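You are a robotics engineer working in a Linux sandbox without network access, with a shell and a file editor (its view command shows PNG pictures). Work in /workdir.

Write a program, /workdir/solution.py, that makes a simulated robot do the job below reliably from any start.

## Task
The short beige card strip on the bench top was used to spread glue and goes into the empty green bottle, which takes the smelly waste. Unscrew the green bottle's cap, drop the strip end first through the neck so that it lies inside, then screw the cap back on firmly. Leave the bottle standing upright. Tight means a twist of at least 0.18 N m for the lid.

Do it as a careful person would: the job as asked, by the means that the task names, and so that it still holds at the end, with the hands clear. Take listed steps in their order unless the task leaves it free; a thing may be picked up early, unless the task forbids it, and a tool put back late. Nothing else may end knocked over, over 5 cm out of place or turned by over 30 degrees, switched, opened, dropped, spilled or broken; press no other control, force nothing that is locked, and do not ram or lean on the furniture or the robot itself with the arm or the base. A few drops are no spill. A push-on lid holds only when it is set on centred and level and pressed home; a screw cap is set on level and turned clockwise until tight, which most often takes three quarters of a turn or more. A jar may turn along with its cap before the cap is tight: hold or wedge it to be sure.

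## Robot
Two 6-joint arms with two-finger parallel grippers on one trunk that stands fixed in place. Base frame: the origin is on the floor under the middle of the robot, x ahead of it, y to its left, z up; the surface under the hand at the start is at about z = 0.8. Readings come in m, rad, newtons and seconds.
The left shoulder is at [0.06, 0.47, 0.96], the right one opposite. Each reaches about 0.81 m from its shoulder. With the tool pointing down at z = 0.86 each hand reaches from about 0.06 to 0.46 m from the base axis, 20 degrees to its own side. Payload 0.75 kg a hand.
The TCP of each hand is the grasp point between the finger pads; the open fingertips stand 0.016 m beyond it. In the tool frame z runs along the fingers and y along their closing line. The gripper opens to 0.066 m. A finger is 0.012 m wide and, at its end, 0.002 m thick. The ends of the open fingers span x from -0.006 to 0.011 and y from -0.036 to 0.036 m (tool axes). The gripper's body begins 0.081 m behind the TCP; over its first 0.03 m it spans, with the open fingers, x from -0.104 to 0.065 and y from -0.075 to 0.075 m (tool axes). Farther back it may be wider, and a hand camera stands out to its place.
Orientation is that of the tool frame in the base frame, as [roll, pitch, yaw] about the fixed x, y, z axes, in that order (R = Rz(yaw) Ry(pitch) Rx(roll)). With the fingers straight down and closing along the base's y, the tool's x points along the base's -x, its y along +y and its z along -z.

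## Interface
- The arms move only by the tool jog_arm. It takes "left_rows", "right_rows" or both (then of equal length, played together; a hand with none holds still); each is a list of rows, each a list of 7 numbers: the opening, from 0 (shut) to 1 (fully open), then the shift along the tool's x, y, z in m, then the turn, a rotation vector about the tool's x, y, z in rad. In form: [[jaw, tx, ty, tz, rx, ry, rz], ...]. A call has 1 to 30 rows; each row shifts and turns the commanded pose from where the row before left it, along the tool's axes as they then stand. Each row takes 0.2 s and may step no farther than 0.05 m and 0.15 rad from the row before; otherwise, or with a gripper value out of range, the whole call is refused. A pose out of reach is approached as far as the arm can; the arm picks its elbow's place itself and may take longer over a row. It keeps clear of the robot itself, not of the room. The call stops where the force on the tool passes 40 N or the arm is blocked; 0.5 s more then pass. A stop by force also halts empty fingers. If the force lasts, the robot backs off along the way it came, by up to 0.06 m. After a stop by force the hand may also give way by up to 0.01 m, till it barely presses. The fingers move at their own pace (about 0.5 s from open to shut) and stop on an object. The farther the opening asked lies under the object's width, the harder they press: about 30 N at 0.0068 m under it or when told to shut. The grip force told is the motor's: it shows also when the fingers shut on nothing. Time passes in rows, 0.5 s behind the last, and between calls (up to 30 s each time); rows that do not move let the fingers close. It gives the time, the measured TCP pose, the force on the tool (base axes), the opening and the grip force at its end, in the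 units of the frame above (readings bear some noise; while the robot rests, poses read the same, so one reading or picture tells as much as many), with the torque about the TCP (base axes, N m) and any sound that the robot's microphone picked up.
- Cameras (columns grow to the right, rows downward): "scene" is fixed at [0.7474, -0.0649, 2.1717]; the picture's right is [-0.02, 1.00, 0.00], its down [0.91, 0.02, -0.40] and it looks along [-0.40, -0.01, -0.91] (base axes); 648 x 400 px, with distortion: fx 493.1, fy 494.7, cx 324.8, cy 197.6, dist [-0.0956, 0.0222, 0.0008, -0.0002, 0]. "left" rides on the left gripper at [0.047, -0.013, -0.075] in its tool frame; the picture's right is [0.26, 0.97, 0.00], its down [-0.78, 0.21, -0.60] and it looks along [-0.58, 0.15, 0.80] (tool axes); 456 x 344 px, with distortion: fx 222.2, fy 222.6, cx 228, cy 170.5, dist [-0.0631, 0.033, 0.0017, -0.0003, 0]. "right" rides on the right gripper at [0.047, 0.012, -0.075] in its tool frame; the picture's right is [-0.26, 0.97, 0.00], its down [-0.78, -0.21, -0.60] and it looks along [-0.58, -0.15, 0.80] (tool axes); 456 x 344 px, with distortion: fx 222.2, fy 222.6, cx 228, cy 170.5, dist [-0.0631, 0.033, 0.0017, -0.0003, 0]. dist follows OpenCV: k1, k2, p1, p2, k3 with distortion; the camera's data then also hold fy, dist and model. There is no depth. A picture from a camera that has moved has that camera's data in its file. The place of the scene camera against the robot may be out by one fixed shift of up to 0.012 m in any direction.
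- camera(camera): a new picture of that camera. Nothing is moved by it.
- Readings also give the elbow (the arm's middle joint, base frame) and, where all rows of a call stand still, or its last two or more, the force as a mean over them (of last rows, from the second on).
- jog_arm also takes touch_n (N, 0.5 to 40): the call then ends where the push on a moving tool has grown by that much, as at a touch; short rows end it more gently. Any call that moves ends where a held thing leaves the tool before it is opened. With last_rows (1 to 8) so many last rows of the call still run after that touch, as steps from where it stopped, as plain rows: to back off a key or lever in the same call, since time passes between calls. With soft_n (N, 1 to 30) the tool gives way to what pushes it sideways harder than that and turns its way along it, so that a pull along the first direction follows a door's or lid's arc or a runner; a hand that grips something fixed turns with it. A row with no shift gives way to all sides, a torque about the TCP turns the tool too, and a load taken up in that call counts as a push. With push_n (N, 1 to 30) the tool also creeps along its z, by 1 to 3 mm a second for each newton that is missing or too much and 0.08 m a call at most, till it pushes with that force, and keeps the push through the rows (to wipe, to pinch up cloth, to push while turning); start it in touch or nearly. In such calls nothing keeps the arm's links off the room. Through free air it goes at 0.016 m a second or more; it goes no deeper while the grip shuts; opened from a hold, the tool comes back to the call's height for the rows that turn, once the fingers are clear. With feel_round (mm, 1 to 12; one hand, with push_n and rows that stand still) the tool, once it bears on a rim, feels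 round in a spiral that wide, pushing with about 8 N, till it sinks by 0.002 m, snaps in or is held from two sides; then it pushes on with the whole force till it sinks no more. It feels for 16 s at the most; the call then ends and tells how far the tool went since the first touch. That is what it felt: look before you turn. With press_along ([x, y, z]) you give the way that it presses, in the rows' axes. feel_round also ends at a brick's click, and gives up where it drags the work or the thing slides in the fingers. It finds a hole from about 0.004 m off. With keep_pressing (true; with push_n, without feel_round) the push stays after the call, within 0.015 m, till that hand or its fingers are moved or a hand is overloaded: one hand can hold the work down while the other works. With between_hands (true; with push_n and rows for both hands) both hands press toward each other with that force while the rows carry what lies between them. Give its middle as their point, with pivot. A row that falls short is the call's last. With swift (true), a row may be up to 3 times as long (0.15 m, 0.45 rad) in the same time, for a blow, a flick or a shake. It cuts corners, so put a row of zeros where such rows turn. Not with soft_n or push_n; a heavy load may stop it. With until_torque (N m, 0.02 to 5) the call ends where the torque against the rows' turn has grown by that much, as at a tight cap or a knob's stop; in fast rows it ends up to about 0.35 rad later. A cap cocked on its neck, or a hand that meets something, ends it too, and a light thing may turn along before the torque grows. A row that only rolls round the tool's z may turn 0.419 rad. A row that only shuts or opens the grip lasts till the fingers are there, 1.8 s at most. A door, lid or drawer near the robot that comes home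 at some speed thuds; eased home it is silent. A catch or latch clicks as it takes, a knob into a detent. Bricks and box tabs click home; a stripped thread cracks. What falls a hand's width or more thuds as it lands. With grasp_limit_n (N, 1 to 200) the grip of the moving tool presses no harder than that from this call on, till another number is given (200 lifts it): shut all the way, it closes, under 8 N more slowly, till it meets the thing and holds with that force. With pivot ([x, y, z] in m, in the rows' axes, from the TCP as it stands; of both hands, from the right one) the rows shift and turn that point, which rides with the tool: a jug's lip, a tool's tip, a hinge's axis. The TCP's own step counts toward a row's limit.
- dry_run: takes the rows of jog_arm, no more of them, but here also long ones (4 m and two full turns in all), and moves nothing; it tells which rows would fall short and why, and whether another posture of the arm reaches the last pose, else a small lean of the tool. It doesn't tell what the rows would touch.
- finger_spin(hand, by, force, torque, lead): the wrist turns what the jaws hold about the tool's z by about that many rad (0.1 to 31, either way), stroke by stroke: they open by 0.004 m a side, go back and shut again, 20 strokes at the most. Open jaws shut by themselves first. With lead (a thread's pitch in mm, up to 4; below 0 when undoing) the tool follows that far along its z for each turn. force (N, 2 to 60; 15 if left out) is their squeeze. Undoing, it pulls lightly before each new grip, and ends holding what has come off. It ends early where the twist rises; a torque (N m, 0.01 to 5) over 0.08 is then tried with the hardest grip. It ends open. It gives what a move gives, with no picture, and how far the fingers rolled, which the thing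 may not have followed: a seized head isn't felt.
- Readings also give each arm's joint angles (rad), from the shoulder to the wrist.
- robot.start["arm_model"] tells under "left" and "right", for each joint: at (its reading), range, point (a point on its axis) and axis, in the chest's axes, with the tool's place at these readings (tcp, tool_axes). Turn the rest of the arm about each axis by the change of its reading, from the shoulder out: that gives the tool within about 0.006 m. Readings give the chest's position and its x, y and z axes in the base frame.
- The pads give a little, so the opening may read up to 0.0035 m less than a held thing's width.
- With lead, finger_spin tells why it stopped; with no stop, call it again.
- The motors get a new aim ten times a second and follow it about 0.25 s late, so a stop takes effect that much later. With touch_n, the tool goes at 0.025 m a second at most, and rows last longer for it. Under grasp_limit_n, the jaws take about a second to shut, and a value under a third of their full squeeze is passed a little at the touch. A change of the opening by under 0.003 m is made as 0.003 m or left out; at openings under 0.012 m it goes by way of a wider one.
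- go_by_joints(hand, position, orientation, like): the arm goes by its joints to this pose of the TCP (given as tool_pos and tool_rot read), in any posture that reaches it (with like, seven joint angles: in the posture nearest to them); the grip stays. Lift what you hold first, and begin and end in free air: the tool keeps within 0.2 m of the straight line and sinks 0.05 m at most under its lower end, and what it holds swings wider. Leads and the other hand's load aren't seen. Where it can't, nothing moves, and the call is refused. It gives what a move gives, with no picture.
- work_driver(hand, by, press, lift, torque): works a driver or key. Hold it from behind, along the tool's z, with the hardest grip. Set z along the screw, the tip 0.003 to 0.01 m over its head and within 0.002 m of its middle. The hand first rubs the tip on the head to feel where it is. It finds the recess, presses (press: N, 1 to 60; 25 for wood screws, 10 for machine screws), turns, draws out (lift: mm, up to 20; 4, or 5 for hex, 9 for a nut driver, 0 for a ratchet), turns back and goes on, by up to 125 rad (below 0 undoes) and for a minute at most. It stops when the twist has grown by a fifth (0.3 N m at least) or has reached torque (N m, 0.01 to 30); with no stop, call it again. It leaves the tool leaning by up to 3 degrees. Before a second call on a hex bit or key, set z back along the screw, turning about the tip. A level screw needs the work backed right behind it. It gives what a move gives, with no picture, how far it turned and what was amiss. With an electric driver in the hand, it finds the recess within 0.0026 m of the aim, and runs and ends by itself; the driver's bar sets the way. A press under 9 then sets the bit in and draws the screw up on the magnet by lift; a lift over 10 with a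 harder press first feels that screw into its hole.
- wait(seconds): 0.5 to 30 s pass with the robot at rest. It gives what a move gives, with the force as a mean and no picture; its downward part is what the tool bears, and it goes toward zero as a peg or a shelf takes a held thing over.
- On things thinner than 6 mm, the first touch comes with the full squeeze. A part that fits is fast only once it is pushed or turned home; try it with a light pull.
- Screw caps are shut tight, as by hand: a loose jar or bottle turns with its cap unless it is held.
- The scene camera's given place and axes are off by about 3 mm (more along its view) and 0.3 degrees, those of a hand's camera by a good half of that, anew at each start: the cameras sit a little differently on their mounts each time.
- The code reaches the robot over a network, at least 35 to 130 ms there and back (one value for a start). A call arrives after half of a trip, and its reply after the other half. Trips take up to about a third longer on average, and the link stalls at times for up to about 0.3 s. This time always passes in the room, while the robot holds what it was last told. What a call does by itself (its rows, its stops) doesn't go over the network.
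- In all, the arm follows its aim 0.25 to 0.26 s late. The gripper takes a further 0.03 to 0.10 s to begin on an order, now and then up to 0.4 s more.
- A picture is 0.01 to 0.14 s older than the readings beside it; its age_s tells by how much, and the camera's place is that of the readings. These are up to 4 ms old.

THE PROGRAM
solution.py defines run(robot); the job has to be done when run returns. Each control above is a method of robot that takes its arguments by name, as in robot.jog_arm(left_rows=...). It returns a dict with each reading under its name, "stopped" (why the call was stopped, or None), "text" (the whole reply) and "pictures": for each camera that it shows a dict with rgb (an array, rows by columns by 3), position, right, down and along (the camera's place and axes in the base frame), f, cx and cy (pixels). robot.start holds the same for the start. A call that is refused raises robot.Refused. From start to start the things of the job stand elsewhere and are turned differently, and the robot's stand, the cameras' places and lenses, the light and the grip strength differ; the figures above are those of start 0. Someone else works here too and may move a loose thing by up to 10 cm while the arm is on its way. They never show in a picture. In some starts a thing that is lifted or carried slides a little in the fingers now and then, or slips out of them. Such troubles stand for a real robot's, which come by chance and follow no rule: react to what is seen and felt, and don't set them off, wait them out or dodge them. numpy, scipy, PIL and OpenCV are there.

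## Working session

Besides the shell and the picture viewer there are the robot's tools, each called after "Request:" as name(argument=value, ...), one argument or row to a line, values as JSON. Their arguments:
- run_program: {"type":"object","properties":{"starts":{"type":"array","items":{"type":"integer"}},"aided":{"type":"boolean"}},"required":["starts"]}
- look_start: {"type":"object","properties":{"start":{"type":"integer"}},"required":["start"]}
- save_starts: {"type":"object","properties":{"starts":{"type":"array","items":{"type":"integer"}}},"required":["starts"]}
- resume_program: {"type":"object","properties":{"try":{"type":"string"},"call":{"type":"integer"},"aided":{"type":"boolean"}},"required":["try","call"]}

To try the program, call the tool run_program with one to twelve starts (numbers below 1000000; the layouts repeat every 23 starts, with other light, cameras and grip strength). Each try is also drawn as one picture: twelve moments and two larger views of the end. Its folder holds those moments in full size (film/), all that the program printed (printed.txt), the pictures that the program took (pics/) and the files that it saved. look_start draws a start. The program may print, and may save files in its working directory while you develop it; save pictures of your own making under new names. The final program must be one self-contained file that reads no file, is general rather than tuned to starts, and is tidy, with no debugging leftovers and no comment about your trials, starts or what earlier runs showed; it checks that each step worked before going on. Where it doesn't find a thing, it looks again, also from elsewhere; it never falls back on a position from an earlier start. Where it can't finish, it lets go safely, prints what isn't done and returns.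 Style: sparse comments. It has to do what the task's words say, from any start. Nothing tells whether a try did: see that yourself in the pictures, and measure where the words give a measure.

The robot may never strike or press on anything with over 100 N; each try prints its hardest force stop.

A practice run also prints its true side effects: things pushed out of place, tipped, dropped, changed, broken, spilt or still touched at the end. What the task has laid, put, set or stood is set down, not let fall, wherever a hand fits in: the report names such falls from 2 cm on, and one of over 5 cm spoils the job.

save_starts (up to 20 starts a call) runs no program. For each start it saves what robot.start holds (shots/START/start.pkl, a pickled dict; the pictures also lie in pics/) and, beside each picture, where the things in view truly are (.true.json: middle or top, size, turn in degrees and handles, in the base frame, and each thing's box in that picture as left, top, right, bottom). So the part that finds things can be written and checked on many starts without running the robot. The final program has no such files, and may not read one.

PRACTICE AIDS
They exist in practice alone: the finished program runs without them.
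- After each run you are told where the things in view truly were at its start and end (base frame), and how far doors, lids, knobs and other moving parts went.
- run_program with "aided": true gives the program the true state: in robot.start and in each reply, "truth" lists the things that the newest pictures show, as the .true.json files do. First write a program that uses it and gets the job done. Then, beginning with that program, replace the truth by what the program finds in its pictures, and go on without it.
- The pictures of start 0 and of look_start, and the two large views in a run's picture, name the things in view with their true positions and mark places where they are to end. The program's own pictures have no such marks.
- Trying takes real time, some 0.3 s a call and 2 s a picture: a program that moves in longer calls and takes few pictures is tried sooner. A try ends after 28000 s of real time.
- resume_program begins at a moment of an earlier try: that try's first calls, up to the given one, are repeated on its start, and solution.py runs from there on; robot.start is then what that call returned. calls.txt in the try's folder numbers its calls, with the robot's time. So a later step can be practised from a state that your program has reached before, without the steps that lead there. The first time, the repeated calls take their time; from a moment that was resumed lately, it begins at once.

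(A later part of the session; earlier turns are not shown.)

```bash
cd /workdir/src && cat d_hand.py
```

```text
from c_see import *

BEARING_N = 18
# A held thing. Its seats are frames in the hand's from which its outline is fitted; the first is the intended one.
Load = namedtuple('Load', 'name width tilt outline corners tip seats spread reaches')


class Robot:
    """The robot's calls, with the newest readings kept."""

    def __init__(self, robot):
        self.robot, self.readings = robot, robot.start

    def call(self, name, **arguments):
        try:
            reply = getattr(self.robot, name)(**arguments)
        except self.robot.Refused as refusal:
            raise Setback(f'{name} was refused: {refusal}')
        if 'left_tool_pos' in reply:
            self.readings = reply
        return reply

    def view(self, camera):
        return View(self.call('camera', camera=camera)['pictures'][camera])


class Hand:
    """One arm. Its poses are the readings corrected by the joint offsets that its camera has shown."""
    UPPER, FORE, TOOL = np.array([0.0595, 0, 0.3]), 0.3, 0.1998
    LINKS = (0 * UP, UPPER, FORE * UP, 0 * UP, 0 * UP, TOOL * UP)
    SAG = np.array([0, -1.2, 0, 0, 0, 0])
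    FINGER = np.array([[x, y, z] for z, xs, thick in (
        (0.016, (-0.003, 0.008), 0.003), (-0.02, (-0.009, 0.02), 0.014),
        (-0.045, (-0.014, 0.028), 0.022), (-0.06, (-0.02, 0.03), 0.03)) for x in xs
        for y in (0.05 * (0.016 - z), thick)])
    HULL = np.array([[x, side * y, z] for side in (-1, 1) for xs, ys, zs in (
        ((-0.005, 0.01), (0.023,), (0.016,)),
        ((-0.01, 0.02), (0.034,), (-0.02,)),
        ((-0.015, 0.025), (0.045,), (-0.05,)),
        ((-0.03, 0.03), (0.04, 0.075), (-0.081, -0.105)),
        ((-0.104, -0.06, 0.065), (0.025,), (-0.081, -0.13)),
        ((-0.04, 0.04), (0.035,), (-0.16, -0.2, -0.24))) for x, y, z in product(xs, ys, zs)])
    WIDEST = 0.066

    def __init__(self, robot, side):
        self.robot, self.side = robot, side
        start, used = robot.robot.start, [0, 1, 3, 4, 5, 6]
        model = start['arm_model'][side]
        self.shoulder = np.add(start['chest position'], model['point'][1])
        self.limits = np.array(model['range'])[used].T
        self.signs = np.where((side == 'left') & np.array([1, 0, 0, 1, 0, 1], bool), -1, 1)
        self.offsets, self.shift = np.zeros(6), np.zeros(3)
        self.doubt = np.diag(np.array([0.02, 0.008, 0.008, 0.05, 0.035, 0.08, 0.008, 0.008, 0.005]) ** 2)
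        self.slack, self.opening = np.zeros(6), 1.0
        self.load = self.seat = self.eye = self.way_out = None

    def read(self, name):
        return np.array(self.robot.readings[f'{self.side}_{name}'])

    def gap(self):
        return float(self.read('finger_gap'))

    def read_pose(self):
        return self.read('tool_pos'), Rotation.from_euler('xyz', self.read('tool_rot')).as_matrix()

    def chain(self, q):
        p, R, axes, pivots = self.shoulder, np.eye(3), [], []
        for angle, k, link in zip(q, (2, 1, 1, 2, 1, 2), self.LINKS):
            axes.append(R[:, k])
            pivots.append(p)
            R = R @ turn(np.eye(3)[k] * angle)
            p = p + R @ link
        return p, R, np.c_[np.cross(axes, p - pivots), axes].T

    def joints(self):
        q = np.delete(self.read('joint angles'), 2) * self.signs
        (p, R), (near, near_axes, J) = self.read_pose(), self.chain(q)
        weight = np.repeat([1, 0.3], 3)
        J, miss = J * weight[:, None], np.r_[p - near, rotvec(R @ near_axes.T)] * weight
        return q + np.linalg.solve(J.T @ J + 1e-3 * np.eye(6), J.T @ miss)

    def pose(self):
        p, R, _ = self.chain(self.joints() + self.offsets)
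        return p + self.shift, R

    def solve(self, p, R, like=(0, 0, 0, 0, 1.0, 0), margin=0.03):
        """The joint readings for a pose, nearest to the given ones, or None if it is out of reach."""
        wrist = p - self.shift - self.shoulder - self.TOOL * R[:, 2]
        span, upper = norm(wrist), norm(self.UPPER)
        if not 0.15 < span < upper + self.FORE - margin / 3:
            return None
        lean, base = np.arctan2(norm(wrist[:2]), wrist[2]), bearing(wrist)
        shoulder = lean - np.arccos((upper ** 2 + span ** 2 - self.FORE ** 2) / (2 * upper * span))
        shoulder -= np.arctan2(self.UPPER[0], self.UPPER[2])
        fore = lean + np.arccos((self.FORE ** 2 + span ** 2 - upper ** 2) / (2 * self.FORE * span))
        M = (turn([0, 0, base]) @ turn([0, fore, 0])).T @ R
        a, b, c = np.arctan2(M[1, 2], M[0, 2]), np.arccos(np.clip(M[2, 2], -1, 1)), np.arctan2(M[2, 1], -M[2, 0])
        options = [wrap(np.r_[base, shoulder, fore - shoulder, angles] - self.offsets)
                   for angles in ((a, b, c), (a + np.pi, -b, c + np.pi))]
        options = [q for q in options if (q > self.limits[0] + margin).all() and (q < self.limits[1] - margin).all()]
        return min(options, key=lambda q: norm(q[3:5] - like[3:5]), default=None)

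    def sweep(self, points, R):
        """The room that the arm takes up at these points, or None if it cannot go straight between them."""
        postures = [self.solve(p, R, margin=0.04) for p in points]
        awkward = any(q is None or abs(q[4]) < 0.25 or abs(q[5]) > 2.9 for q in postures)
        if awkward or np.ptp(postures, axis=0).max() > 1.3:
            return None
        return np.concatenate([self.hull(q) for q in postures])

    def hull(self, q):
        p, R, _ = self.chain(q + self.offsets)
        wrist = p - self.TOOL * R[:, 2]
        elbow = self.shoulder + turn(q[0] * UP) @ turn([0, q[1], 0]) @ self.UPPER
        return np.r_[p + self.HULL @ R.T, np.linspace(wrist, elbow, 5) - 0.04 * UP] + self.shift

    def heading(self, p):
        return bearing(p - self.shoulder)

    def look(self, bench=None):
        """A picture placed by the corrected pose. With the bench given, the correction is renewed from it."""
        view = self.robot.view(self.side)
        p, R = self.read_pose()
        for side in (-1, 1):
            view.hide(p + (self.FINGER + [0, self.gap() / 2, 0]) * [1, side, 1] @ R.T)
        self.eye, eye_axes = R.T @ (view.p - p), R.T @ view.R
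        p, R = self.pose()
        view.p, view.R = p + R @ self.eye, R @ eye_axes
        found = bench and bench.locate(view)
        if bench and not found: note('level failed', getattr(bench, 'score', 0))  #D
        if found:
            self.learn(view, *found)
            p, R = self.pose()
            view.p, view.R = p + R @ self.eye, R @ eye_axes
        return view

    def holds(self):
        return bool(self.load) and abs(self.gap() / self.load.width - 1) < 0.13

    def take(self, load):
        self.load, self.seat = load, load.seats[0]
        return self.holds()

    def check_load(self):
        if self.load and not self.holds():
            raise Setback(f'the {self.load.name} slipped out of the fingers')

    def tip(self):
        return self.seat[0] + self.seat[1] @ self.load.tip

    def load_tilt(self):
        """The tilt of the hand at which the held thing lies as it did on the bench."""
        return self.load.tilt + rotvec(self.seat[1] @ self.load.seats[0][1].T)[1]

    def look_past_load(self, bench=None):
        self.check_load()
        view, (p, R) = self.look(bench), self.pose()
        if self.load:
            view.hide(p + (self.seat[0] + self.load.corners @ self.seat[1].T) @ R.T)
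        return view

    def see_load(self, enough):
        """Renews the seat of the held thing if this share of its outline is met. Tells whether it was."""
        self.check_load()
        view, load, (p, R) = self.look(), self.load, self.pose()
        fits = [fit(view, load.outline, p + R @ origin, R @ axes, load.spread, load.reaches)
                for origin, axes in [self.seat, *load.seats]]
        best, tip = max(f[2] for f in fits), p + R @ self.tip()
        good = [f[:2] for f in fits if f[2] > best - 0.05]
        origin, axes = min(good, key=lambda f: norm(f[0] + f[1] @ load.tip - tip))
        quality = best  #D
        o, A = load.seats[0]; note('held', load.name, (A.T @ (R.T @ (origin - p) - o) * 1e3).round(1), np.degrees(rotvec((R @ A).T @ axes)).round(1), round(quality, 2), round(fits[0][2], 2), sum(f[2] > quality - 0.05 for f in fits))  #D
        keep('load', p=view.p, R=view.R, hidden=view.hidden, pose=(p, R), name=load.name, origin=origin, axes=axes, seats=load.seats, tilt=load.tilt, tip=load.tip)  #D
        if best > enough:
            self.seat = R.T @ (origin - p), R.T @ axes
        return best > enough

    def learn(self, view, p, R, covariance):
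        self.doubt += np.diag(np.repeat([0.0007, 0.002, 0.0003], 3) ** 2)
        tip, _, J = self.chain(self.joints() + self.offsets)
        J[:3] += np.cross(J[3:].T, view.p - tip - self.shift).T
        H = np.c_[J, np.eye(6, 3)]
        miss = np.r_[p - view.p, rotvec(R @ view.R.T)]
        spread = H @ self.doubt @ H.T + 6 * covariance + np.diag(np.repeat([0.0007, 0.003], 3) ** 2)
        if miss @ np.linalg.solve(spread, miss) > 45:
            note(self.side, 'level REJECT', (miss[:3] * 1e3).round(1), np.degrees(miss[3:]).round(1), miss @ np.linalg.solve(spread, miss))  #D
            self.doubt *= 2
            return
        gain = self.doubt @ H.T @ np.linalg.inv(spread)
        step = gain @ miss
        self.offsets, self.shift = self.offsets + step[:6], self.shift + step[6:]
        self.doubt -= gain @ H @ self.doubt
        note(self.side, 'level innov', (miss[:3] * 1e3).round(1), np.degrees(miss[3:]).round(1), 'chi %.0f' % (miss @ np.linalg.solve(spread, miss)), np.degrees(self.offsets).round(1), (self.shift * 1e3).round(1))  #D

    def play(self, steps, **options):
        rows = [[self.opening, *map(float, step)] for step in steps]
        for first in range(0, len(rows), 30):
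            reply = self.robot.call('jog_arm', **{f'{self.side}_rows': rows[first:first + 30]}, **options)
            if reply['stopped']:
                self.slack = -self.SAG
                note('STOP', reply['stopped'][:150])  #D
                return reply['stopped']
        return None

    @staticmethod
    def backlash(q):
        """How far each joint's aim has to lead it before it moves; the shoulder's grows with its load."""
        reach = np.sin(q[1] + 0.2) + np.sin(q[1] + q[2])
        return np.array([0.0025, 0.006 + 0.009 * reach, 0.006, 0.003, 0.003, 0.002])

    def follow(self, path, gently=False, **options):
        """Goes through joint readings, leading each joint by its play. Gives the reason of a stop."""
        begin = q = self.joints()
        slack, steps, pace = self.slack.copy(), [], 0.2 if gently else 1.0
        aims = [q + self.backlash(q) * (self.SAG + slack)]
        for goal in path:
            moving = np.abs(goal - q) * len(path) > 0.0015
            slack[moving] = np.sign(goal - q)[moving]
            aims += [v + self.backlash(v) * (self.SAG + slack) for v in ((q, goal) if gently else (goal,))]
            q = goal
        poses = [self.chain(aim)[:2] for aim in aims]
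        for (p, R), (next_p, next_R) in zip(poses, poses[1:]):
            shift, twist = R.T @ (next_p - p), rotvec(R.T @ next_R)
            n = int(max(norm(shift) / 0.049, norm(twist) / 0.148) / pace) + 1
            steps += [np.r_[turn(twist * k / n).T @ shift, twist] / n for k in range(n)]
        stopped = self.play(steps + [np.zeros(6)] * 2, **options)
        if not stopped:
            end = self.joints()
            stuck = np.clip((q - end) / self.backlash(q) + slack, -1, 1)
            self.slack = np.where(np.abs(end - begin) > 0.003, slack, stuck)
        a, A, _ = self.chain(q + self.offsets); b, B = self.pose()  #D
        note(' ', self.side[0], 't%.0f' % self.robot.readings['time'], b.round(4), 'err', ((b - a - self.shift) * 1e3).round(1), np.degrees(rotvec(B @ A.T)).round(1), 'F', self.read('wrist_force'), 'gap', self.read('finger_gap'), 'q', self.joints().round(1))  #D
        return stopped

    def line(self, p, R=None, step=0.035, **options):
        start, start_axes = self.pose()
        twist = np.zeros(3) if R is None else rotvec(start_axes.T @ R)
        n = int(max(norm(p - start) / step, norm(twist) / 0.11)) + 1
        path = [self.joints()]
        for k in np.arange(1, n + 1) / n:
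            q = self.solve(start + (p - start) * k, start_axes @ turn(twist * k), path[-1], margin=0)
            if q is None or np.abs(q - path[-1]).max() > 0.9:
                raise Setback(f'the {self.side} hand cannot go straight to {p.round(3)}')
            path.append(q)
        return self.follow(path[1:], **options)

    def move(self, p, R=None, step=0.035, gently=False):
        stopped = self.line(p, R, step, gently=gently)
        if stopped:
            raise Setback(stopped)

    def settle(self, p, R, within=0.001, tries=5):
        for _ in range(tries):
            self.move(p, R)
            now, axes = self.pose()
            if self.read('wrist_force')[2] > BEARING_N and now[2] > p[2] + 0.001:
                self.nudge(0.005 * UP)
                break
            if apart(now, p) < within and abs(now[2] - p[2]) < within + 0.002 and norm(rotvec(axes.T @ R)) < 0.02:
                break

    def swing(self, goal):
        start = self.joints()
        n = int(np.max(np.abs(goal - start) / [0.06, 0.06, 0.08, 0.12, 0.12, 0.14])) + 1
        stopped = self.follow(np.linspace(start, goal, n + 1)[1:])
        if stopped:
            raise Setback(stopped)

    def nudge(self, shift):
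        """Shifts the commanded pose, whatever the hand bears on. Gives how far the hand went."""
        before, R = self.pose()
        n = int(norm(shift) / 0.003) + 1
        self.play([np.r_[R.T @ shift / n, 0, 0, 0]] * n + [np.zeros(6)] * 2)
        note('  nudge', shift.round(4), self.pose()[0].round(4), self.read('wrist_force'))  #D
        return self.pose()[0] - before

    def touch_down(self, p, R):
        """Lowers the hand toward p till it sinks no more, then eases off."""
        aim = p + 0.003 * UP
        self.move(aim, R, step=0.004)
        for _ in range(8):
            if self.read('wrist_force')[2] > BEARING_N:
                break
            aim = aim - 0.0025 * UP
            if self.nudge(-0.0025 * UP)[2] > -0.0007 and self.pose()[0][2] - aim[2] > 0.006:
                break
        self.nudge(np.clip(self.pose()[0][2] - aim[2], 0.003, 0.012) * UP)

    def roll(self, angle, rise=0.0, pace=0.3, **options):
        n = int(abs(angle) / pace) + 1
        return self.play([[0, 0, -rise / n, 0, 0, angle / n]] * n + [np.zeros(6)] * 2, **options)

    def grip(self, gap, force=200):
        self.opening = min(gap / self.WIDEST, 1.0)
        self.play([np.zeros(6)] * (4 if force > 30 else 10), grasp_limit_n=force)
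        note(' ', self.side[0], 'grip', gap, self.read('finger_gap'), self.read('gripper_force'), self.pose()[0].round(4))  #D
        return self.gap()
```

```bash
cd /workdir/src && sed -n 1,380p e_job.py
```

```text
from d_hand import *

TIP = np.array([0.0075, 0, 0.016])
CAP_GAP, STRIP_GAP = 0.031, 0.0175
GRIP_Z, CAP_GRIP, LIFT, CLUTTER_H = 0.095, 0.003, 0.014, 0.13
GRIP_TILT, STROKE, LEAN, SLANT, TOPPLE = 1.42, 2.8, 0.5, 0.35, 0.3
TORQUE = 0.3  # The 0.18 N m that make the cap tight, and room for the wrist's friction.
TRIES = 12
ASIDE = (0, -0.003, 0.003)
Pinch = namedtuple('Pinch', 'hand along skew tilt')


def seats(origin, axes, pivot, shifts, pitches):
    """A frame after each slide along its own axes and each turn about the line between the fingers."""
    turns = [turn([0, pitch, 0]) for pitch in pitches]
    return [(pivot + T @ (origin + axes @ shift - pivot), T @ axes) for shift in product(*shifts) for T in turns]


def held_cap():
    top = CAP_GRIP * UP
    return Load('cap', CAP_GAP, 0.0, cap_outline, rims(CAP), -CAP_H * UP,
                seats(top, np.diag([1, -1, -1]), top, (ASIDE, ASIDE, [0]), (0, 0.1, -0.1)),
                [0.004, 0.003, 0.004, 0.01, 0.1], (8, 5, 3, 2, 2))


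def held_strip(plan):
    free, axes = 0.04 - 0.009 * np.tan(abs(plan.skew)), turn([0, plan.tilt - np.pi / 2, 0])
    corners = np.array(list(product((-0.001, 0.001), (-STRIP_W / 2, STRIP_W / 2), (free - STRIP_L, free))))
    pinch, shifts = TIP - 0.001 * axes[:, 0], ([0], ASIDE, (0, -0.004, 0.004, -0.008, 0.008))
    return Load('strip', STRIP_GAP, plan.tilt, partial(strip_outline, free=free), corners, free * UP,
                seats(pinch, axes, pinch, shifts, (0, -0.15, 0.15, 0.3, 0.45)),
                [0.002, 0.003, 0.004, 0.02, 0.1], (7, 4, 3, 2, 2))


def held_bottle(hand, foot, capped):
    (p, R), shifts = hand.pose(), ((0, -0.012, -0.024, 0.012), [0], (0, -0.012))
    axes = R.T @ turn(hand.heading(foot) * UP)
    return Load('bottle', hand.gap(), 0.0, partial(bottle_outline, capped=capped), rims(BODY), 0 * UP,
                seats(R.T @ (foot - p), axes, 0 * UP, shifts, (0, -0.15, 0.15, -0.3, 0.3)),
                [0.02, 0.004, 0.01, 0.03, 0.2], (24, 14, 8, 4, 2, 2))


def pinch_pose(plan, middle, axis):
    axis = axis * np.sign(axis @ plan.along)
    R = tool_axes(bearing(axis) + plan.skew, plan.tilt)
    return middle - (0.015 - 0.009 * np.tan(abs(plan.skew))) * axis - R @ TIP, R


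def from_bottle(points, foot):
    outside = apart(points, foot[..., None, :]) - np.interp(points[:, 2] - BENCH, *CAPPED.T)
    above = points[:, 2] - BENCH - CAP_TOP
    return (np.hypot(outside.clip(0), above.clip(0)) + np.maximum(outside, above).clip(None, 0)).min(-1)


class Job:
    def __init__(self, robot):
        self.robot = Robot(robot)
        self.left, self.right = Hand(self.robot, 'left'), Hand(self.robot, 'right')
        self.bench = self.foot = self.home = self.strip = self.cap = None
        self.capped = self.tight = self.upset = True
        self.landed, self.tried = False, []

    # Moving about

    def from_clutter(self, points):
        return np.maximum(self.bench.back - 0.01 - points[:, 0], points[:, 2] - BENCH - CLUTTER_H).min()

    def clearance(self, hand, q):
        points = hand.hull(q)
        room = points[:, 2].min() - BENCH
        if self.foot is not None:
            room = min(room, from_bottle(points, self.foot), self.from_clutter(points))
        return room

    def travel(self, hand, p, R, like=(0, 0, 0, 0, 1.0, 0)):
        """Takes a hand to a pose by its joints, drawn in on the way where that keeps it clearer."""
        start, goal = hand.joints(), hand.solve(p, R, like, margin=0.01)
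        if goal is None:
            raise Setback(f'the {hand.side} hand cannot reach {p.round(3)}')
        first, last = (np.r_[q[0], -0.3, 1.5, q[3:]] for q in (start, goal))
        routes = [[goal], [(start + last) / 2, goal], [(first + goal) / 2, goal], [first, last, goal]]

        def room(route):
            path = np.concatenate([np.linspace(a, b, 9)[1:] for a, b in zip([start] + route, route)])
            return min(0.03, *(self.clearance(hand, q) for q in path))

        note('  room', np.round([room(r) for r in routes], 3))  #D
        for q in max(routes, key=room):
            hand.swing(q)

    def leave(self, hand):
        """Takes a hand out of its work, opened unless it carries something."""
        way, hand.way_out = hand.way_out, None
        if way is not None:
            if not hand.holds():
                hand.grip(hand.WIDEST)
            goal = hand.pose()[0] + way
            try:
                for step in (0.012, 0.004, 0.002):
                    if not hand.line(goal, step=step):
                        break
            except Setback:
                hand.nudge(way)
        if hand.load and not hand.holds():
            hand.load = None
            hand.grip(hand.WIDEST)

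    def put_down(self, hand):
        """Lays the held thing on a free spot that the hand reaches."""
        middle, side = (self.bench.front + self.bench.back) / 2, np.sign(hand.shoulder[1])
        others = [p for p in (self.foot, self.cap, self.strip and self.strip[0]) if p is not None]
        places = grid([middle - 0.02, middle + 0.02], side * np.arange(0.06, 0.41, 0.02)).reshape(-1, 3)
        options = []
        for place, swivel in product(places, (0, -0.6, 0.6, -1.2, 1.2)):
            R = tool_axes(hand.heading(place) + swivel, np.clip(hand.load_tilt(), 0, 0.9))
            p = place - R @ hand.tip()
            points = hand.sweep((p - 0.01 * UP, p + 0.09 * UP), R)
            if points is not None:
                room = min(0.2, 4 * from_bottle(points, self.foot), 8 * self.from_clutter(points),
                           *apart(np.array(others), place))
                detour = 0.05 * norm(place[:2] - [middle - 0.02, 0.34 * side]) + 0.02 * abs(swivel)
                options.append((room - detour, place, p, R))
        if not options:
            raise Setback(f'there is no place for the {hand.load.name}')
        _, place, p, R = max(options, key=lambda option: option[0])
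        self.travel(hand, p + 0.08 * UP, R)
        hand.way_out = 0.08 * UP
        hand.move(p + 0.012 * UP, R, step=0.015)
        hand.touch_down(p, R)
        hand.check_load()
        if hand.load.name == 'cap':
            self.cap = place
        hand.load = None
        self.leave(hand)

    def rest(self, hand):
        self.leave(hand)
        if hand.load:
            self.put_down(hand)
        place = np.array([0.27, 0.45 * np.sign(hand.shoulder[1]), 1.13])
        if norm(hand.pose()[0] - place) > 0.03:
            self.travel(hand, place, tool_axes(0))

    def clear_hands(self):
        self.rest(self.left)
        self.rest(self.right)

    # Finding things

    def overviews(self):
        """Views of the whole bench: the fixed camera's, then those of the hands."""
        self.clear_hands()
        view = self.robot.view('scene')
        self.bench = self.bench or Bench(view)
        yield view
        for hand in (self.left, self.right):
            for heading in -np.sign(hand.shoulder[1]) * np.array([0.3, 0.8, 1.2]):
                self.travel(hand, on_bench(hand.shoulder) + 0.36 * toward(heading) + 0.3 * UP, tool_axes(heading))
                yield hand.look(self.bench)
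            self.rest(hand)

    def find_bottle(self):
        for view in self.overviews():
            foot, cover = spot(view, CAPPED if self.capped else BODY, np.array([0.4, 0.1, BENCH]), 0.4)
            note('scene bottle', foot.round(4), round(cover, 2))  #D
            if cover > 0.7:
                self.foot = foot
                return
        raise Lost('no upright green bottle is in sight')

    def find_strip(self):
        for view in self.overviews():
            self.strip = strip_in(view, *self.bench.corners)
            if self.strip:
                return
        raise Lost('the card strip is not in sight')

    def find_cap(self):
        """Finds the cap on the bench, or else takes it to be on the bottle."""
        for view in self.overviews():
            view.hide(self.foot + rims(BODY + [0, 0.012]))
            place, cover = spot(view, CAP, np.array([0.4, 0.1, BENCH]), 0.45)
            note('scene cap', place.round(4), round(cover, 2))  #D
            if cover > 0.7:
                self.cap = place
                return
        self.capped = True

    def refresh(self):
        if self.upset:
            self.find_bottle()
            if not self.capped and self.cap is None:
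                self.find_cap()
            self.upset = False

    def see_bottle(self, hand, level=False, height_doubt=0.002):
        """Renews the bottle's place from a hand's picture. Gives the middle of its mouth."""
        view = hand.look_past_load(self.bench if level else None)
        outline, spread = partial(bottle_outline, capped=self.capped), [0.02, 0.02, height_doubt, 0.01, 0.01]
        near, _ = spot(view, BODY, self.foot, 0.13)
        cover = _  #D
        fits = [fit(view, outline, start, np.eye(3), spread) for start in (near, self.foot)]
        foot, axes, quality = max(fits, key=lambda f: f[2])
        note('bottle', near.round(4), round(cover, 2), foot.round(4), (foot + RIM * axes[:, 2]).round(4), np.degrees(rotvec(axes)).round(1), np.round([f[2] for f in fits], 2), hasattr(view, 'dbg') and len(view.dbg['uv']))  #D
        keep('bottle', p=view.p, R=view.R, hidden=view.hidden, foot=foot, axes=axes, capped=self.capped, side=hand.side, before=self.foot, pose=hand.pose())  #D
        if quality < 0.5:
            raise Setback('the bottle is not where it was')
        moved = apart(foot, self.foot)
        self.foot = on_bench(foot + GRIP_Z * axes[:, 2])
        if moved > 0.035:
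            raise Setback('the bottle has moved')
        return foot + RIM * axes[:, 2]

    def strip_inside(self):
        """Looks down through the neck for the strip."""
        hand = self.left
        self.rest(self.right)
        R = self.drop_axes(hand, self.foot, 0.8)
        self.travel(hand, self.foot + 0.27 * UP - 0.03 * R[:, 2], R)
        hand.way_out = 0.04 * UP
        mouth = self.see_bottle(hand, level=True)
        hand.settle(mouth + 0.115 * UP - R @ hand.eye, R, within=0.002)
        return card_in_mouth(hand.look(), mouth)

    def see_strip(self, hand, level=False):
        middle, axis = self.strip
        found = strip_in(hand.look(self.bench if level else None), middle - 0.08, middle + 0.08)
        if not found or apart(found[0], middle) > 0.03 or abs(found[1] @ axis) < 0.97:
            raise Setback('the strip is not where it was')
        self.strip = found

    def see_cap(self, level=False):
        """Renews the place of the cap on the bench. Gives the middle of its top."""
        view = self.left.look(self.bench if level else None)
        view.hide(self.foot + rims(BODY + [0, 0.005]))
        near, _ = spot(view, CAP, self.cap, 0.04)
        cover = _  #D
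        top, _, quality = fit(view, cap_outline, near + CAP_H * UP, np.eye(3), [0.02, 0.02, 0.005, 0.01, 0.01])
        note('loose cap', near.round(4), round(cover, 2), top.round(4), round(quality, 2))  #D
        keep('cap', p=view.p, R=view.R, hidden=view.hidden, top=top)  #D
        self.cap = on_bench(top) if quality > 0.5 else None
        if self.cap is None:
            raise Setback('the cap is not where it was')
        return top

    # Planning

    def side_grip(self, foot, back=0.0):
        heading = self.right.heading(foot)
        return foot + GRIP_Z * UP - back * toward(heading), tool_axes(heading, GRIP_TILT)

    def can_hold(self, foot):
        return self.right.solve(*self.side_grip(foot, -0.005), margin=0.04) is not None

    def drop_axes(self, hand, foot, tilt, lean=0.0):
        """The hand's axes that hang a strip, pinched with this tilt, end down and leaning in its own plane."""
        side = np.sign(hand.shoulder[1])
        heading = hand.heading(foot) + 0.25 * side
        return turn(side * lean * toward(heading)) @ tool_axes(heading, np.pi / 2 - tilt, np.pi)

    def can_drop(self, hand, foot, tilt):
        slanted = tilt + np.sign(hand.shoulder[1]) * TOPPLE
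        axes = (self.drop_axes(hand, foot, *angles) for angles in ((tilt, LEAN), (tilt, 0), (slanted, 0)))
        return all(hand.solve(foot + (RIM + 0.06) * UP - R @ TIP, R) is not None for R in axes)

    def pinches(self):
        """The ways to pinch the strip, as (cost, plan, points that the hand takes up)."""
        middle, axis = self.strip
        for hand, end, skew, tilt in product((self.right, self.left), (1, -1), np.linspace(-0.75, 0.75, 11),
                                             (0.4, 0.52, 0.66, 0.8)):
            plan = Pinch(hand, end * axis, skew, tilt)
            p, R = pinch_pose(plan, middle, axis)
            points = hand.sweep((p, p + 0.025 * UP - 0.05 * R[:, 2], p + 0.08 * UP), R)
            if points is None:
                continue
            cost = (skew / 0.4) ** 2 + ((tilt - 0.5) / 0.3) ** 2 + max(1.5 - self.from_clutter(points) / 0.01, 0) ** 2
            cost += 4 * (hand is self.left) + 3 * sum(norm(rotvec(R.T @ old)) < 0.2 for old in self.tried)
            yield cost, plan, points

    def plan(self, with_strip):
        """Where the bottle is to stand for both hands to work on it, and how to pinch the strip then."""
        spots = grid(np.arange(self.bench.front + 0.06, self.bench.back - 0.04, 0.02), np.arange(-0.1, 0.3, 0.02))
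        spots = np.r_[[self.foot], spots.reshape(-1, 3)]
        reach = apart(spots, self.left.shoulder), apart(spots, self.right.shoulder)
        costs = 4 * apart(spots, self.foot) + (np.clip(reach[0] - 0.46, 0, 1) / 0.035) ** 2
        costs += (np.clip(reach[1] - 0.66, 0, 1) / 0.04) ** 2 + 1.5 * (np.arange(len(spots)) > 0)
        usable = (reach[0] < 0.505) & np.array([self.can_hold(spot) for spot in spots])
        for other in (self.cap, self.strip and self.strip[0]):
            if other is not None:
                usable[1:] &= apart(spots[1:], other) > 0.08
        spots, costs = spots[usable], costs[usable]
        options = []
        if len(spots) and not with_strip:
            options.append((costs, None))
        elif len(spots):
            drops = cache(lambda hand, tilt: np.array([self.can_drop(hand, spot, tilt) for spot in spots]))
            for cost, plan, points in self.pinches():
                cramped = (1 - from_bottle(points, spots) / 0.04).clip(0) ** 2
                options.append((np.where(drops(plan.hand, plan.tilt), costs + cost + 12 * cramped, np.inf), plan))
        costs, plan = min(options, key=lambda option: option[0].min(), default=(np.array([np.inf]), None))
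        note('plan', costs.min().round(1), plan and (plan.hand.side, plan.along.round(2), round(plan.skew, 2), plan.tilt), self.foot.round(3), len(spots) and spots[costs.argmin()].round(3))  #D
        if costs.min() > 25:
            raise Setback('the things are out of reach')
        return spots[costs.argmin()], plan

    # The bottle

    def reach_bottle(self):
        hand = self.right
        hand.grip(hand.WIDEST)
        for back, height, tilt in ((0.24, 0.24, 0.1), (0.16, 0.2, 0.5)):
            heading = hand.heading(self.foot)
            self.travel(hand, self.foot - back * toward(heading) + height * UP, tool_axes(heading, tilt))
            self.see_bottle(hand, level=True)
        self.travel(hand, *self.side_grip(self.foot, 0.11), like=np.zeros(6))
        hand.way_out = -0.09 * toward(hand.heading(self.foot))
        for back in (0.075, 0.05, 0.027):
            self.see_bottle(hand)
            hand.settle(*self.side_grip(self.foot, back), within=0.0015)
        self.see_bottle(hand)
        hand.move(*self.side_grip(self.foot, -0.003), step=0.008)

    def hold_bottle(self):
        if self.right.way_out is None:
            self.reach_bottle()
        if self.right.grip(0) < 0.05:
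            raise Setback('the fingers missed the bottle')
        self.home = self.foot if self.home is None else self.home

    def over_mouth(self, roll):
        """Brings the left hand, or the cap in it, over the bottle's mouth. Gives the mouth and the hand's axes."""
        hand = self.left
        heading = hand.heading(self.foot)
        R = tool_axes(heading, 0, roll)
        self.leave(hand)
        self.travel(hand, self.foot + 0.275 * UP, tool_axes(heading))
        self.see_bottle(hand, level=True)
        self.travel(hand, self.foot + 0.26 * UP, R)
        hand.way_out = 0.06 * UP
        mouth = self.see_bottle(hand, level=True)
        hand.settle(mouth + (0.012 * UP - R @ hand.tip() if hand.load else 0.03 * UP), R)
        return self.see_bottle(hand), R

    def grip_cap(self, roll):
        hand = self.left
        hand.grip(0.05)
        mouth, R = self.over_mouth(roll)
        hand.settle(mouth + (CAP_TOP - RIM + CAP_GRIP) * UP, R)
        if not 0.022 < hand.grip(0) < 0.037:
            raise Setback('the fingers missed the top of the bottle')
        self.home = self.foot if self.home is None else self.home

    def bring(self, goal):
        """Carries the bottle to a place and sets it down."""
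        if apart(self.foot, goal) < 0.012:
            return
        ends = np.array([self.foot, goal])
        far_left = apart(ends, self.right.shoulder).max() > 0.76 and apart(ends, self.left.shoulder).max() < 0.495
        if self.can_hold(self.foot) and self.can_hold(goal) and not far_left:
            hand = self.right
            self.rest(self.left)
            self.hold_bottle()
        else:
            hand = self.left
            self.rest(self.right)
            self.grip_cap(0)
        hand.take(held_bottle(hand, self.foot, self.capped))
        hand.see_load(0.5)
        standing, (p, R) = hand.seat, hand.pose()
        swivel = turn((self.right.heading(goal) - self.right.heading(self.foot)) * UP)
        hand.way_out = swivel @ hand.way_out
        try:
            hand.move(p + LIFT * UP, R, step=0.004)
            hand.settle(p + LIFT * UP, R, within=0.002, tries=2)
            hand.move(goal + swivel @ (p - self.foot) + LIFT * UP, swivel @ R, step=0.01)
        finally:
            self.stand(hand, (R @ standing[1])[:, 2], (p + R @ standing[0])[2])
        if norm(hand.seat[0] - standing[0]) > 0.008:
            raise Setback('the bottle slid in the fingers')
        if hand is self.left:
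```

```bash
cd /workdir/src && sed -n 380,720p e_job.py; cat z_dev.py
```

```text
        if hand is self.left:
            self.rest(hand)

    def stand(self, hand, upright, floor):
        """Sets the held bottle down, turned upright about the wrist however it has slid, and opens the fingers."""
        def righting():
            return np.cross(hand.pose()[1] @ hand.seat[1][:, 2], upright)

        try:
            hand.see_load(0.5)
            for _ in range(4):
                (p, before), (foot, _) = hand.pose(), hand.seat
                R = turn(righting()) @ before
                p = (p + hand.TOOL * (R - before)[:, 2]) * LEVEL + (floor - R[2] @ foot) * UP
                if norm(righting()) > 0.03:
                    hand.settle(p + 0.008 * UP, R, within=0.002, tries=2)
                hand.touch_down(p, R)
                self.foot = on_bench(p + R @ foot)
                seen = hand.see_load(0.5)
                note('STAND', seen, np.degrees(righting()).round(1), show())  #D
                if not seen or norm(righting()) < 0.07:
                    break
        finally:
            hand.load = None
            hand.grip(hand.WIDEST)

    # The cap

    def take_cap_off(self):
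        hand = self.left
        self.hold_bottle()
        self.grip_cap(STROKE)
        self.tight = False
        if abs(hand.gap() - CAP_GAP) > 0.003:
            self.capped = False
            raise Lost('the cap is not in sight')
        hand.move(hand.pose()[0] + 0.002 * UP)
        stopped = hand.roll(-STROKE - hand.joints()[5], rise=0.004)
        if stopped:
            raise Setback(stopped)
        (p, R), low = hand.pose(), self.right.pose()[0]
        hand.move(p + 0.018 * UP, R, step=0.003)
        note('lift', hand.pose()[0] - p, self.right.pose()[0] - low, hand.gap())  #D
        if (hand.pose()[0] - p - self.right.pose()[0] + low)[2] < 0.011 or hand.gap() < 0.025:
            raise Setback('the cap is still on')
        self.capped = False
        hand.take(held_cap())

    def fetch_cap(self):
        hand, R = self.left, tool_axes(0)
        hand.grip(0.055)
        self.travel(hand, self.cap + 0.15 * UP, R)
        hand.way_out = 0.08 * UP
        self.see_cap(level=True)
        hand.settle(self.cap + 0.045 * UP, R, within=0.002)
        hand.settle(self.see_cap() + CAP_GRIP * UP, R)
        hand.grip(0)
        self.cap = None
        if not hand.take(held_cap()):
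            raise Setback('the fingers missed the cap')
        hand.move(hand.pose()[0] + 0.015 * UP, step=0.005)
        if not hand.see_load(0.45):
            raise Setback('the cap sits badly in the fingers')

    def seat_cap(self):
        """Sets the cap on aslant, draws it till its low side hooks on the neck, and levels it under a light push."""
        hand, tip = self.left, self.left.tip()
        mouth, level = self.over_mouth(0.4 - STROKE)
        aside = level[:, 1]

        def pose(offset, height, lean):
            R = turn(lean * np.cross(UP, aside)) @ level
            return mouth + offset * aside + height * UP - R @ tip, R

        def height():
            p, R = hand.pose()
            return (p + R @ tip - mouth)[2]
        def tell(tag):  #D
            p, R = hand.pose(); c = p + R @ tip - mouth  #D
            note('AT', tag, np.round(np.array([c @ np.cross(aside, UP), c @ aside, c[2]]) * 1e3, 1), hand.read('wrist_force'))  #D

        for _ in range(4):
            if not hand.see_load(0.45):
                raise Setback('the cap sits badly in the fingers')
            tip = tip if norm(hand.tip() - tip) < 0.004 else hand.tip()
            hand.move(*pose(0.005, 0.014, SLANT))
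            hand.settle(*pose(0.005, 0.008, SLANT), tries=2)
            hand.move(*pose(0.005, -0.001, SLANT), step=0.002)
            downward = dict(push_n=2, press_along=list(-hand.pose()[1][2]))
            hand.play([np.zeros(6)] * 4, **downward)
            landed = height()
            tell('landed')  #D
            hand.line(*pose(-0.005, height(), SLANT), step=0.0015, **downward)
            tell('slid')  #D
            hand.line(*pose(-0.003, height(), 0), step=0.0015, push_n=2)
            tell('level')  #D
            hand.roll(0.6, pace=0.1, push_n=3)
            tell('turned')  #D
            if height() < max(landed - 0.004, -0.007) and hand.holds():
                self.capped, hand.load = True, None
                return mouth
            hand.move(hand.pose()[0] + 0.014 * UP, step=0.003)
            hand.move(*pose(0, 0.014, 0))
            mouth = self.see_bottle(hand)
        raise Setback('the cap does not go over the neck')

    def bears_twist(self):
        """Turns the cap on in small steps till the wrist, at rest, reads the full twist."""
        for _ in range(10):
            self.left.roll(0.015)
            if self.left.read('torque')[2] > TORQUE:
                return True
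        return False

    def tighten(self, mouth):
        hand, turned = self.left, 0.0
        for _ in range(4):
            hand.grip(0.042)
            hand.roll(-STROKE - hand.joints()[5])
            hand.settle(mouth + 0.009 * UP, tool_axes(hand.heading(mouth), 0, -STROKE))
            if abs(hand.grip(0) - CAP_GAP) > 0.003:
                raise Setback('the fingers missed the cap')
            hand.move(hand.pose()[0] - 0.002 * UP)
            begin = hand.joints()[5]
            stopped = hand.roll(STROKE - begin, rise=-0.004, pace=0.2, until_torque=TORQUE)
            turned += hand.joints()[5] - begin
            if stopped and self.bears_twist():
                note('TURNED', np.degrees(turned).round(), hand.read('torque'), self.right.read('torque'), show())  #D
                if turned < 3.5:
                    raise Setback(f'the cap binds after only {np.degrees(turned):.0f} degrees')
                print(f'The cap bears {hand.read("torque")[2]:.2f} N m after {np.degrees(turned):.0f} degrees.')
                return
        raise Setback('the cap does not get tight')

    # The strip

    def pinch(self, plan):
        hand = plan.hand
        heading = hand.heading(self.strip[0])
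        hand.grip(0.04)
        self.travel(hand, self.strip[0] - 0.17 * toward(heading) + 0.25 * UP, tool_axes(heading, 0.1))
        self.see_strip(hand, level=True)
        p, R = pinch_pose(plan, *self.strip)
        self.tried.append(R)
        self.travel(hand, p + 0.025 * UP - 0.05 * R[:, 2], R)
        hand.way_out = 0.08 * UP
        self.see_strip(hand, level=True)
        p, R = pinch_pose(plan, *self.strip)
        hand.settle(p + 0.02 * UP - 0.02 * R[:, 2], R, within=0.002)
        self.see_strip(hand)
        p, R = pinch_pose(plan, *self.strip)
        hand.settle(p + 0.012 * UP, R)
        hand.touch_down(p, R)
        for _ in range(3):
            if hand.grip(0, 6) < STRIP_GAP + 0.0004:
                break
            hand.nudge(0.002 * UP)
        if hand.gap() > STRIP_GAP + 0.0004 or abs(plan.skew) > 0.35:
            hand.line(hand.pose()[0] + 0.002 * UP - 0.035 * unit(R[:, 2] * LEVEL), step=0.005)
            self.tried.pop()
            raise Setback('the strip lay askew in the fingers and was drawn nearer')
        if not hand.take(held_strip(plan)):
            raise Setback('the fingers missed the strip')
        hand.move(hand.pose()[0] + 0.02 * UP, step=0.005)
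        self.leave(hand)
        if not hand.load:
            raise Setback('the strip slipped out of the fingers')
        self.tried.pop()

    def tip_over(self):
        """Finds the strip standing on an edge, and lays it flat by shutting the fingers from one side of it."""
        self.strip = upright_strip_in(next(self.overviews()), self.bench)
        if not self.strip:
            raise Lost('the card strip is not in sight')
        place, plan = self.plan(True)
        self.bring(place)
        self.clear_hands()
        hand, (_, R) = plan.hand, pinch_pose(plan, *self.strip)
        p = self.strip[0] + 0.009 * UP + 0.017 * R[:, 1] - R @ TIP
        hand.grip(hand.WIDEST)
        self.travel(hand, p + 0.09 * UP, R)
        hand.way_out = 0.08 * UP
        hand.look(self.bench)
        hand.settle(p + 0.025 * UP, R, within=0.002)
        hand.settle(p, R, within=0.002)
        hand.grip(0, 6)

    def see_held_strip(self, hand):
        """Measures the strip's seat with its free end against the green of the bottle's shoulder."""
        for lean in (LEAN, LEAN / 3):
            R = self.drop_axes(hand, self.foot, hand.load.tilt, lean)
            sight = R @ (hand.tip() - hand.eye)
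            hand.move(self.foot + 0.13 * UP + sight * (RIM - 0.11) / sight[2] - R @ hand.tip(), R)
            if hand.see_load(0.8) and self.can_drop(hand, self.foot, hand.load_tilt()):
                return
        raise Setback('the strip sits badly in the fingers')

    def thread(self, hand):
        """Hooks the strip's low corner into the mouth, straightens it, and slants it so that it will fall flat."""
        side, tilt = np.sign(hand.shoulder[1]), hand.load_tilt()
        ahead = unit(self.drop_axes(hand, self.foot, tilt)[:, 2] * LEVEL)
        across = side * np.cross(ahead, UP)

        def pose(aside, height, lean=LEAN, pitch=0.0, back=0.0):
            R = self.drop_axes(hand, self.foot, tilt + side * pitch, lean)
            corner = hand.tip() + [0, side * STRIP_W / 2, 0]
            return mouth + aside * across + height * UP - back * ahead - R @ corner, R

        mouth = self.foot + RIM * UP
        hand.settle(*pose(0.004, 0.015, back=0.07), within=0.002)
        mouth = self.see_bottle(hand, height_doubt=0.01)
        hand.move(*pose(0.004, 0.018))
        again = self.see_bottle(hand, height_doubt=0.01)
        note('MOUTH', np.round(np.array([(again - mouth) @ across, (again - mouth)[2], (again - mouth) @ ahead]) * 1e3, 1))  #D
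        if apart(again, mouth) > 0.008:
            return False
        mouth = (mouth + again) / 2
        hand.settle(*pose(0.004, 0.005))
        hooking = (0.004, -0.004), (0.0105, -0.007)
        straightening = (0.0115, -0.01, LEAN / 2), (0.012, -0.014, 0), (0.009, -0.019, 0, TOPPLE, 0.003 * side)
        for ways in (hooking, straightening):
            tip = hand.tip()
            for way in ways:
                hand.move(*pose(*way), step=0.003, gently=True)
                p, R = hand.pose(); c = p + R @ (tip + [0, side * STRIP_W / 2, 0]) - mouth; note('CORNER', way, np.round(np.array([c @ across, c[2], c @ ahead]) * 1e3, 1), show())  #D
                if hand.pose()[0][2] > pose(*way)[0][2] + 0.005:
                    return False
            seen = hand.see_load(0.7)
            slid = hand.seat[1].T @ (hand.tip() - tip)
            note('TIP moved', (slid * 1e3).round(1))  #D
            if not seen or slid[2] < -0.003 or norm(slid[:2]) > 0.004:
                return False
        return True

    def insert(self, hand):
        R = self.drop_axes(hand, self.foot, hand.load.tilt, LEAN)
        ahead = unit(self.drop_axes(hand, self.foot, hand.load.tilt)[:, 2] * LEVEL)
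        self.travel(hand, self.foot + (RIM + 0.034) * UP - 0.11 * ahead - R @ hand.tip(), R)
        hand.way_out = 0.06 * UP - 0.02 * ahead
        for _ in range(3):
            self.see_bottle(hand, level=True)
            self.see_held_strip(hand)
            if self.thread(hand):
                hand.grip(0.04)
                self.landed, hand.load = 'thud' in str(self.robot.readings.get('heard')), None
                self.leave(hand)
                return
            hand.move(hand.pose()[0] + 0.035 * UP, step=0.006)
            hand.move(self.foot + (RIM + 0.034) * UP - 0.11 * ahead - R @ hand.tip(), R)
        raise Setback('the strip does not go into the neck')

    # The steps of the job

    def unscrew(self):
        self.refresh()
        if self.capped:
            self.find_strip()
            self.bring(self.plan(True)[0])
            self.take_cap_off()
        self.clear_hands()
        if self.cap is None:
            raise Setback('the cap slipped out of the fingers')

    def drop_strip(self):
        self.refresh()
        try:
            self.find_strip()
        except Lost:
            if self.strip_inside():
                return
            if self.landed:
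                print('The strip is out of sight, but it was let go in the neck and heard to land.')
                return
            self.tip_over()
            raise Setback('the strip stood on an edge')
        self.landed = False
        place, plan = self.plan(True)
        self.bring(place)
        self.leave(self.right)
        if plan.hand is self.left:
            self.rest(self.right)
        self.pinch(plan)
        self.strip = None
        self.insert(plan.hand)
        if not self.strip_inside():
            raise Setback('the strip is not seen in the bottle')

    def screw_on(self):
        self.refresh()
        self.bring(self.plan(False)[0])
        if self.capped:
            self.take_cap_off()
        else:
            self.hold_bottle()
            self.fetch_cap()
        self.tighten(self.seat_cap())
        self.tight = True
        self.leave(self.left)

    def put_back(self):
        self.refresh()
        self.bring(self.home)
        self.find_bottle()
        if apart(self.foot, self.home) > 0.04:
            raise Setback('the bottle is not in its place')

    def attempt(self, step):
        """Runs a step till it works or a thing is lost. Tells whether it worked."""
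        for _ in range(TRIES):
            note('=====', step.__name__, _)  #D
            try:
                step()
                return True
            except (Setback, np.linalg.LinAlgError, cv2.error) as setback:
                print(f'Setback in {step.__name__}: {setback}')
                self.upset = True
                if isinstance(setback, Lost):
                    break
        return False


def run(robot):
    job = Job(robot)
    inside = job.attempt(job.unscrew) and job.attempt(job.drop_strip)
    closed = job.tight or job.attempt(job.screw_on)
    standing = job.home is None or job.attempt(job.put_back)
    clear = job.attempt(job.clear_hands)
    undone = [text for done, text in (
        (inside, 'the strip is not known to be in the bottle'), (closed, 'the cap is not on tight'),
        (standing, 'the bottle is not known to stand in its place'), (clear, 'the hands are not clear')) if not done]
    print('Not done: ' + '; '.join(undone) if undone else 'Done: the strip is in the bottle and the cap is on tight.')
import pickle, io, contextlib, traceback
REPLAY = None
LOG = None
def note(*a): print(*a)
class Log:
    def __init__(s, robot):
        global REPLAY
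        s.r = robot; s.old = []; s.start = robot.start
        if not REPLAY and robot.start['time'] > 1:
            import json; REPLAY = json.load(open('/workdir/idx.json')).get('%.2f' % robot.start['time'])
        if REPLAY:
            s.old = pickle.load(open('/workdir/runs/%s/log.pkl' % REPLAY[0], 'rb'))[:REPLAY[1] + 1]; s.start = s.old.pop(0)[2]
        s.items = [('start', {}, s.start)]; s.Refused = robot.Refused
    def __getattr__(s, name):
        f = getattr(s.r, name)
        def g(**k):
            if s.old:
                n, _, out = s.old.pop(0); assert n == name, (n, name)
                if not s.old: print('--- live ---')
            else: out = f(**k)
            s.items.append((name, k, out))
            if name == 'camera': print('  #%d pic %s' % (len(s.items) - 1, k['camera']), show())
            for l in out['text'].split('\n'):
                if 'sound' in l or 'hear' in l or 'microphone' in l: print('SOUND', l)
            return out
        return g
def truth(name):
    for it in LOG.items[::-1]:
        for t in it[2].get('truth', []):
            if t['name'] == name: return t
def show():
    ts = [t for t in LOG.items[-1][2].get('truth', []) if t['name'] in ('thinner bottle', 'lid', 'card strip')]
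    return ' '.join('%s %s %d %d' % (t['name'][-3:], t['centre'], t['yaw'], t['tilt']) for t in ts)
def keep(tag, **k):
    KEPT.append((tag, len(LOG.items) - 1, k))
KEPT = []
_run = run
def run(robot):
    global LOG
    np.set_printoptions(suppress=True, linewidth=200)
    LOG = Log(robot)
    with open('out.txt', 'w') as f, contextlib.redirect_stdout(f):
        try: _run(LOG)
        except Exception: print(traceback.format_exc())
    pickle.dump(LOG.items, open('log.pkl', 'wb')); pickle.dump(KEPT, open('kept.pkl', 'wb'))
    print(*[l[:200] for l in open('out.txt') if l.startswith(('Not done', 'Done', 'Traceback', 'SETBACK', 'Setback', 'SOUND', 'TURNED'))][:14])
```

```bash
cd /workdir && ls runs | tail -30; cat runs/05[0-9]*/out.txt runs/048*/out.txt 2>/dev/null | grep '^bottle' | awk '{print $NF}' | sort -n | uniq -c | head -12; cat /tmp/ed.py; cat /tmp/t47.py; cat src/a_geo.py
```

```text
048_start130
048_start131
048_start132
048_start133
048_start134
048_start135
048_start136
048_start137
048_start138
048_start500012
049_start128
050_start129
051_start130
052_start131
053_start134
054_start136
055_start137
056_start138
057_start139
057_start140
057_start141
057_start142
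057_start143
057_start144
057_start145
057_start146
057_start147
057_start148
057_start149
057_start159
      1 38
      1 50
      2 52
      1 53
      2 54
      1 57
      2 60
      2 62
      2 63
      1 64
      4 65
      2 66
def sub(f, a, b, n=1):
    f='/workdir/src/'+f; s=open(f).read(); assert s.count(a)==n, (f, a, s.count(a)); open(f,'w').write(s.replace(a,b))
def between(f, a, b, new):
    f='/workdir/src/'+f; s=open(f).read(); i=s.index(a); j=s.index(b,i); open(f,'w').write(s[:i]+new+s[j:])
import sys; sys.path.insert(0,'/workdir/src')
from dv import *
from e_job import *
ims=[]
for i,v,k in views('057_start146','load'):
    if k['name']!='bottle' or i<160: continue
    p,R=k['pose']; out=partial(bottle_outline,capped=True)
    res=[]
    for j,(o,A) in enumerate(k['seats']):
        f=fit(v,out,p+R@o,R@A,[0.02,0.004,0.01,0.03,0.2],(24,14,8,4,2,2))
        o0,A0=k['seats'][0]
        res.append((round(f[2],2),j,(A0.T@(R.T@(f[0]-p)-o0)*1e3).round(0),np.degrees(rotvec((R@A0).T@f[1])).round(0),len(v.dbg['uv']),v.dbg['good'].sum(),draw(v,1)))
    res.sort(key=lambda r:-r[0])
    print(i); [print('  ',r[:-1]) for r in res[:6]]
    ims+=[label(r[-1],'%d %.2f %d'%(i,r[0],r[3][1])) for r in res[:3]]
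sheet(ims[3:],3)
"""Puts the card strip into the green bottle and screws the cap back on."""
from collections import namedtuple
from functools import cache, partial
from itertools import product

import cv2
import numpy as np
from scipy.spatial.transform import Rotation

BENCH = 0.8
UP = np.array([0.0, 0.0, 1.0])
LEVEL = np.array([1.0, 1.0, 0.0])
norm = np.linalg.norm


class Setback(Exception):
    """A step did not work and may be tried again."""


class Lost(Setback):
    """A thing is in none of the views."""


def turn(vector):
    return cv2.Rodrigues(np.asarray(vector, float))[0]


def rotvec(R):
    return Rotation.from_matrix(R).as_rotvec()


def unit(v):
    return v / (norm(v, axis=-1, keepdims=True) + 1e-12)


def wrap(angle):
    return (angle + np.pi) % (2 * np.pi) - np.pi


def toward(heading):
    return np.array([np.cos(heading), np.sin(heading), 0.0])


def bearing(v):
    return np.arctan2(v[1], v[0])


def apart(a, b):
    return norm((a - b)[..., :2], axis=-1)


def on_bench(p):
    return p * LEVEL + BENCH * UP


def tool_axes(heading, tilt=0.0, roll=0.0):
    """The tool leaning from straight down toward a heading, and rolled about its fingers."""
    return turn([0, 0, heading]) @ turn([0, np.pi - tilt, 0]) @ turn([0, 0, roll])


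def grid(xs, ys, z=BENCH):
    return np.stack(np.meshgrid(xs, ys, [z], indexing='ij'), -1)[:, :, 0]


def blur(image, sigma):
    return cv2.GaussianBlur(image, (0, 0), sigma)


def disc(radius):
    return cv2.getStructuringElement(cv2.MORPH_ELLIPSE, (2 * radius + 1, 2 * radius + 1))


def morph(mask, operation, radius):
    return cv2.morphologyEx(mask.astype(np.uint8), operation, disc(radius)) > 0


def sample(image, uv, how=cv2.INTER_LINEAR):
    uv = uv.astype(np.float32)
    return cv2.remap(image, uv[..., 0], uv[..., 1], how)


class View:
    """A picture with the place of its camera."""

    def __init__(self, picture):
        self.rgb = np.asarray(picture['rgb'], np.float32)
        self.soft = blur(self.rgb, 0.7)
        self.p = np.array(picture['position'], float)
        axes = np.array([picture['right'], picture['down'], picture['along']], float).T
        self.R = Rotation.from_matrix(axes).as_matrix()
        self.focal = np.array([picture['f'], picture.get('fy', picture['f'])])
        self.centre = np.array([picture['cx'], picture['cy']])
        self.dist = picture.get('dist', np.zeros(5))
        self.hidden = np.zeros(self.rgb.shape[:2], bool)

    def project(self, points, p=None, R=None):
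        q = (points - (self.p if p is None else p)) @ (self.R if R is None else R)
        depth = np.maximum(q[..., 2], 1e-4)
        x, y = np.clip(q[..., 0] / depth, -2, 2), np.clip(q[..., 1] / depth, -2, 2)
        k1, k2, p1, p2, k3 = self.dist
        r2 = x * x + y * y
        gain = 1 + r2 * (k1 + r2 * (k2 + r2 * k3))
        u = x * gain + 2 * p1 * x * y + p2 * (r2 + 2 * x * x)
        v = y * gain + 2 * p2 * x * y + p1 * (r2 + 2 * y * y)
        return np.stack([u, v], -1) * self.focal + self.centre

    def shows(self, uv):
        seen = (uv > 3).all(-1) & (uv < np.array(self.hidden.shape[::-1]) - 4).all(-1)
        seen[seen] = ~self.hidden[uv[seen][:, 1].astype(int), uv[seen][:, 0].astype(int)]
        return seen

    def hide(self, corners):
        mask = np.zeros(self.hidden.shape, np.uint8)
        cv2.fillConvexPoly(mask, cv2.convexHull(self.project(corners).round().astype(np.int32)), 1)
        self.hidden = self.hidden | morph(mask, cv2.MORPH_DILATE, 4)
```

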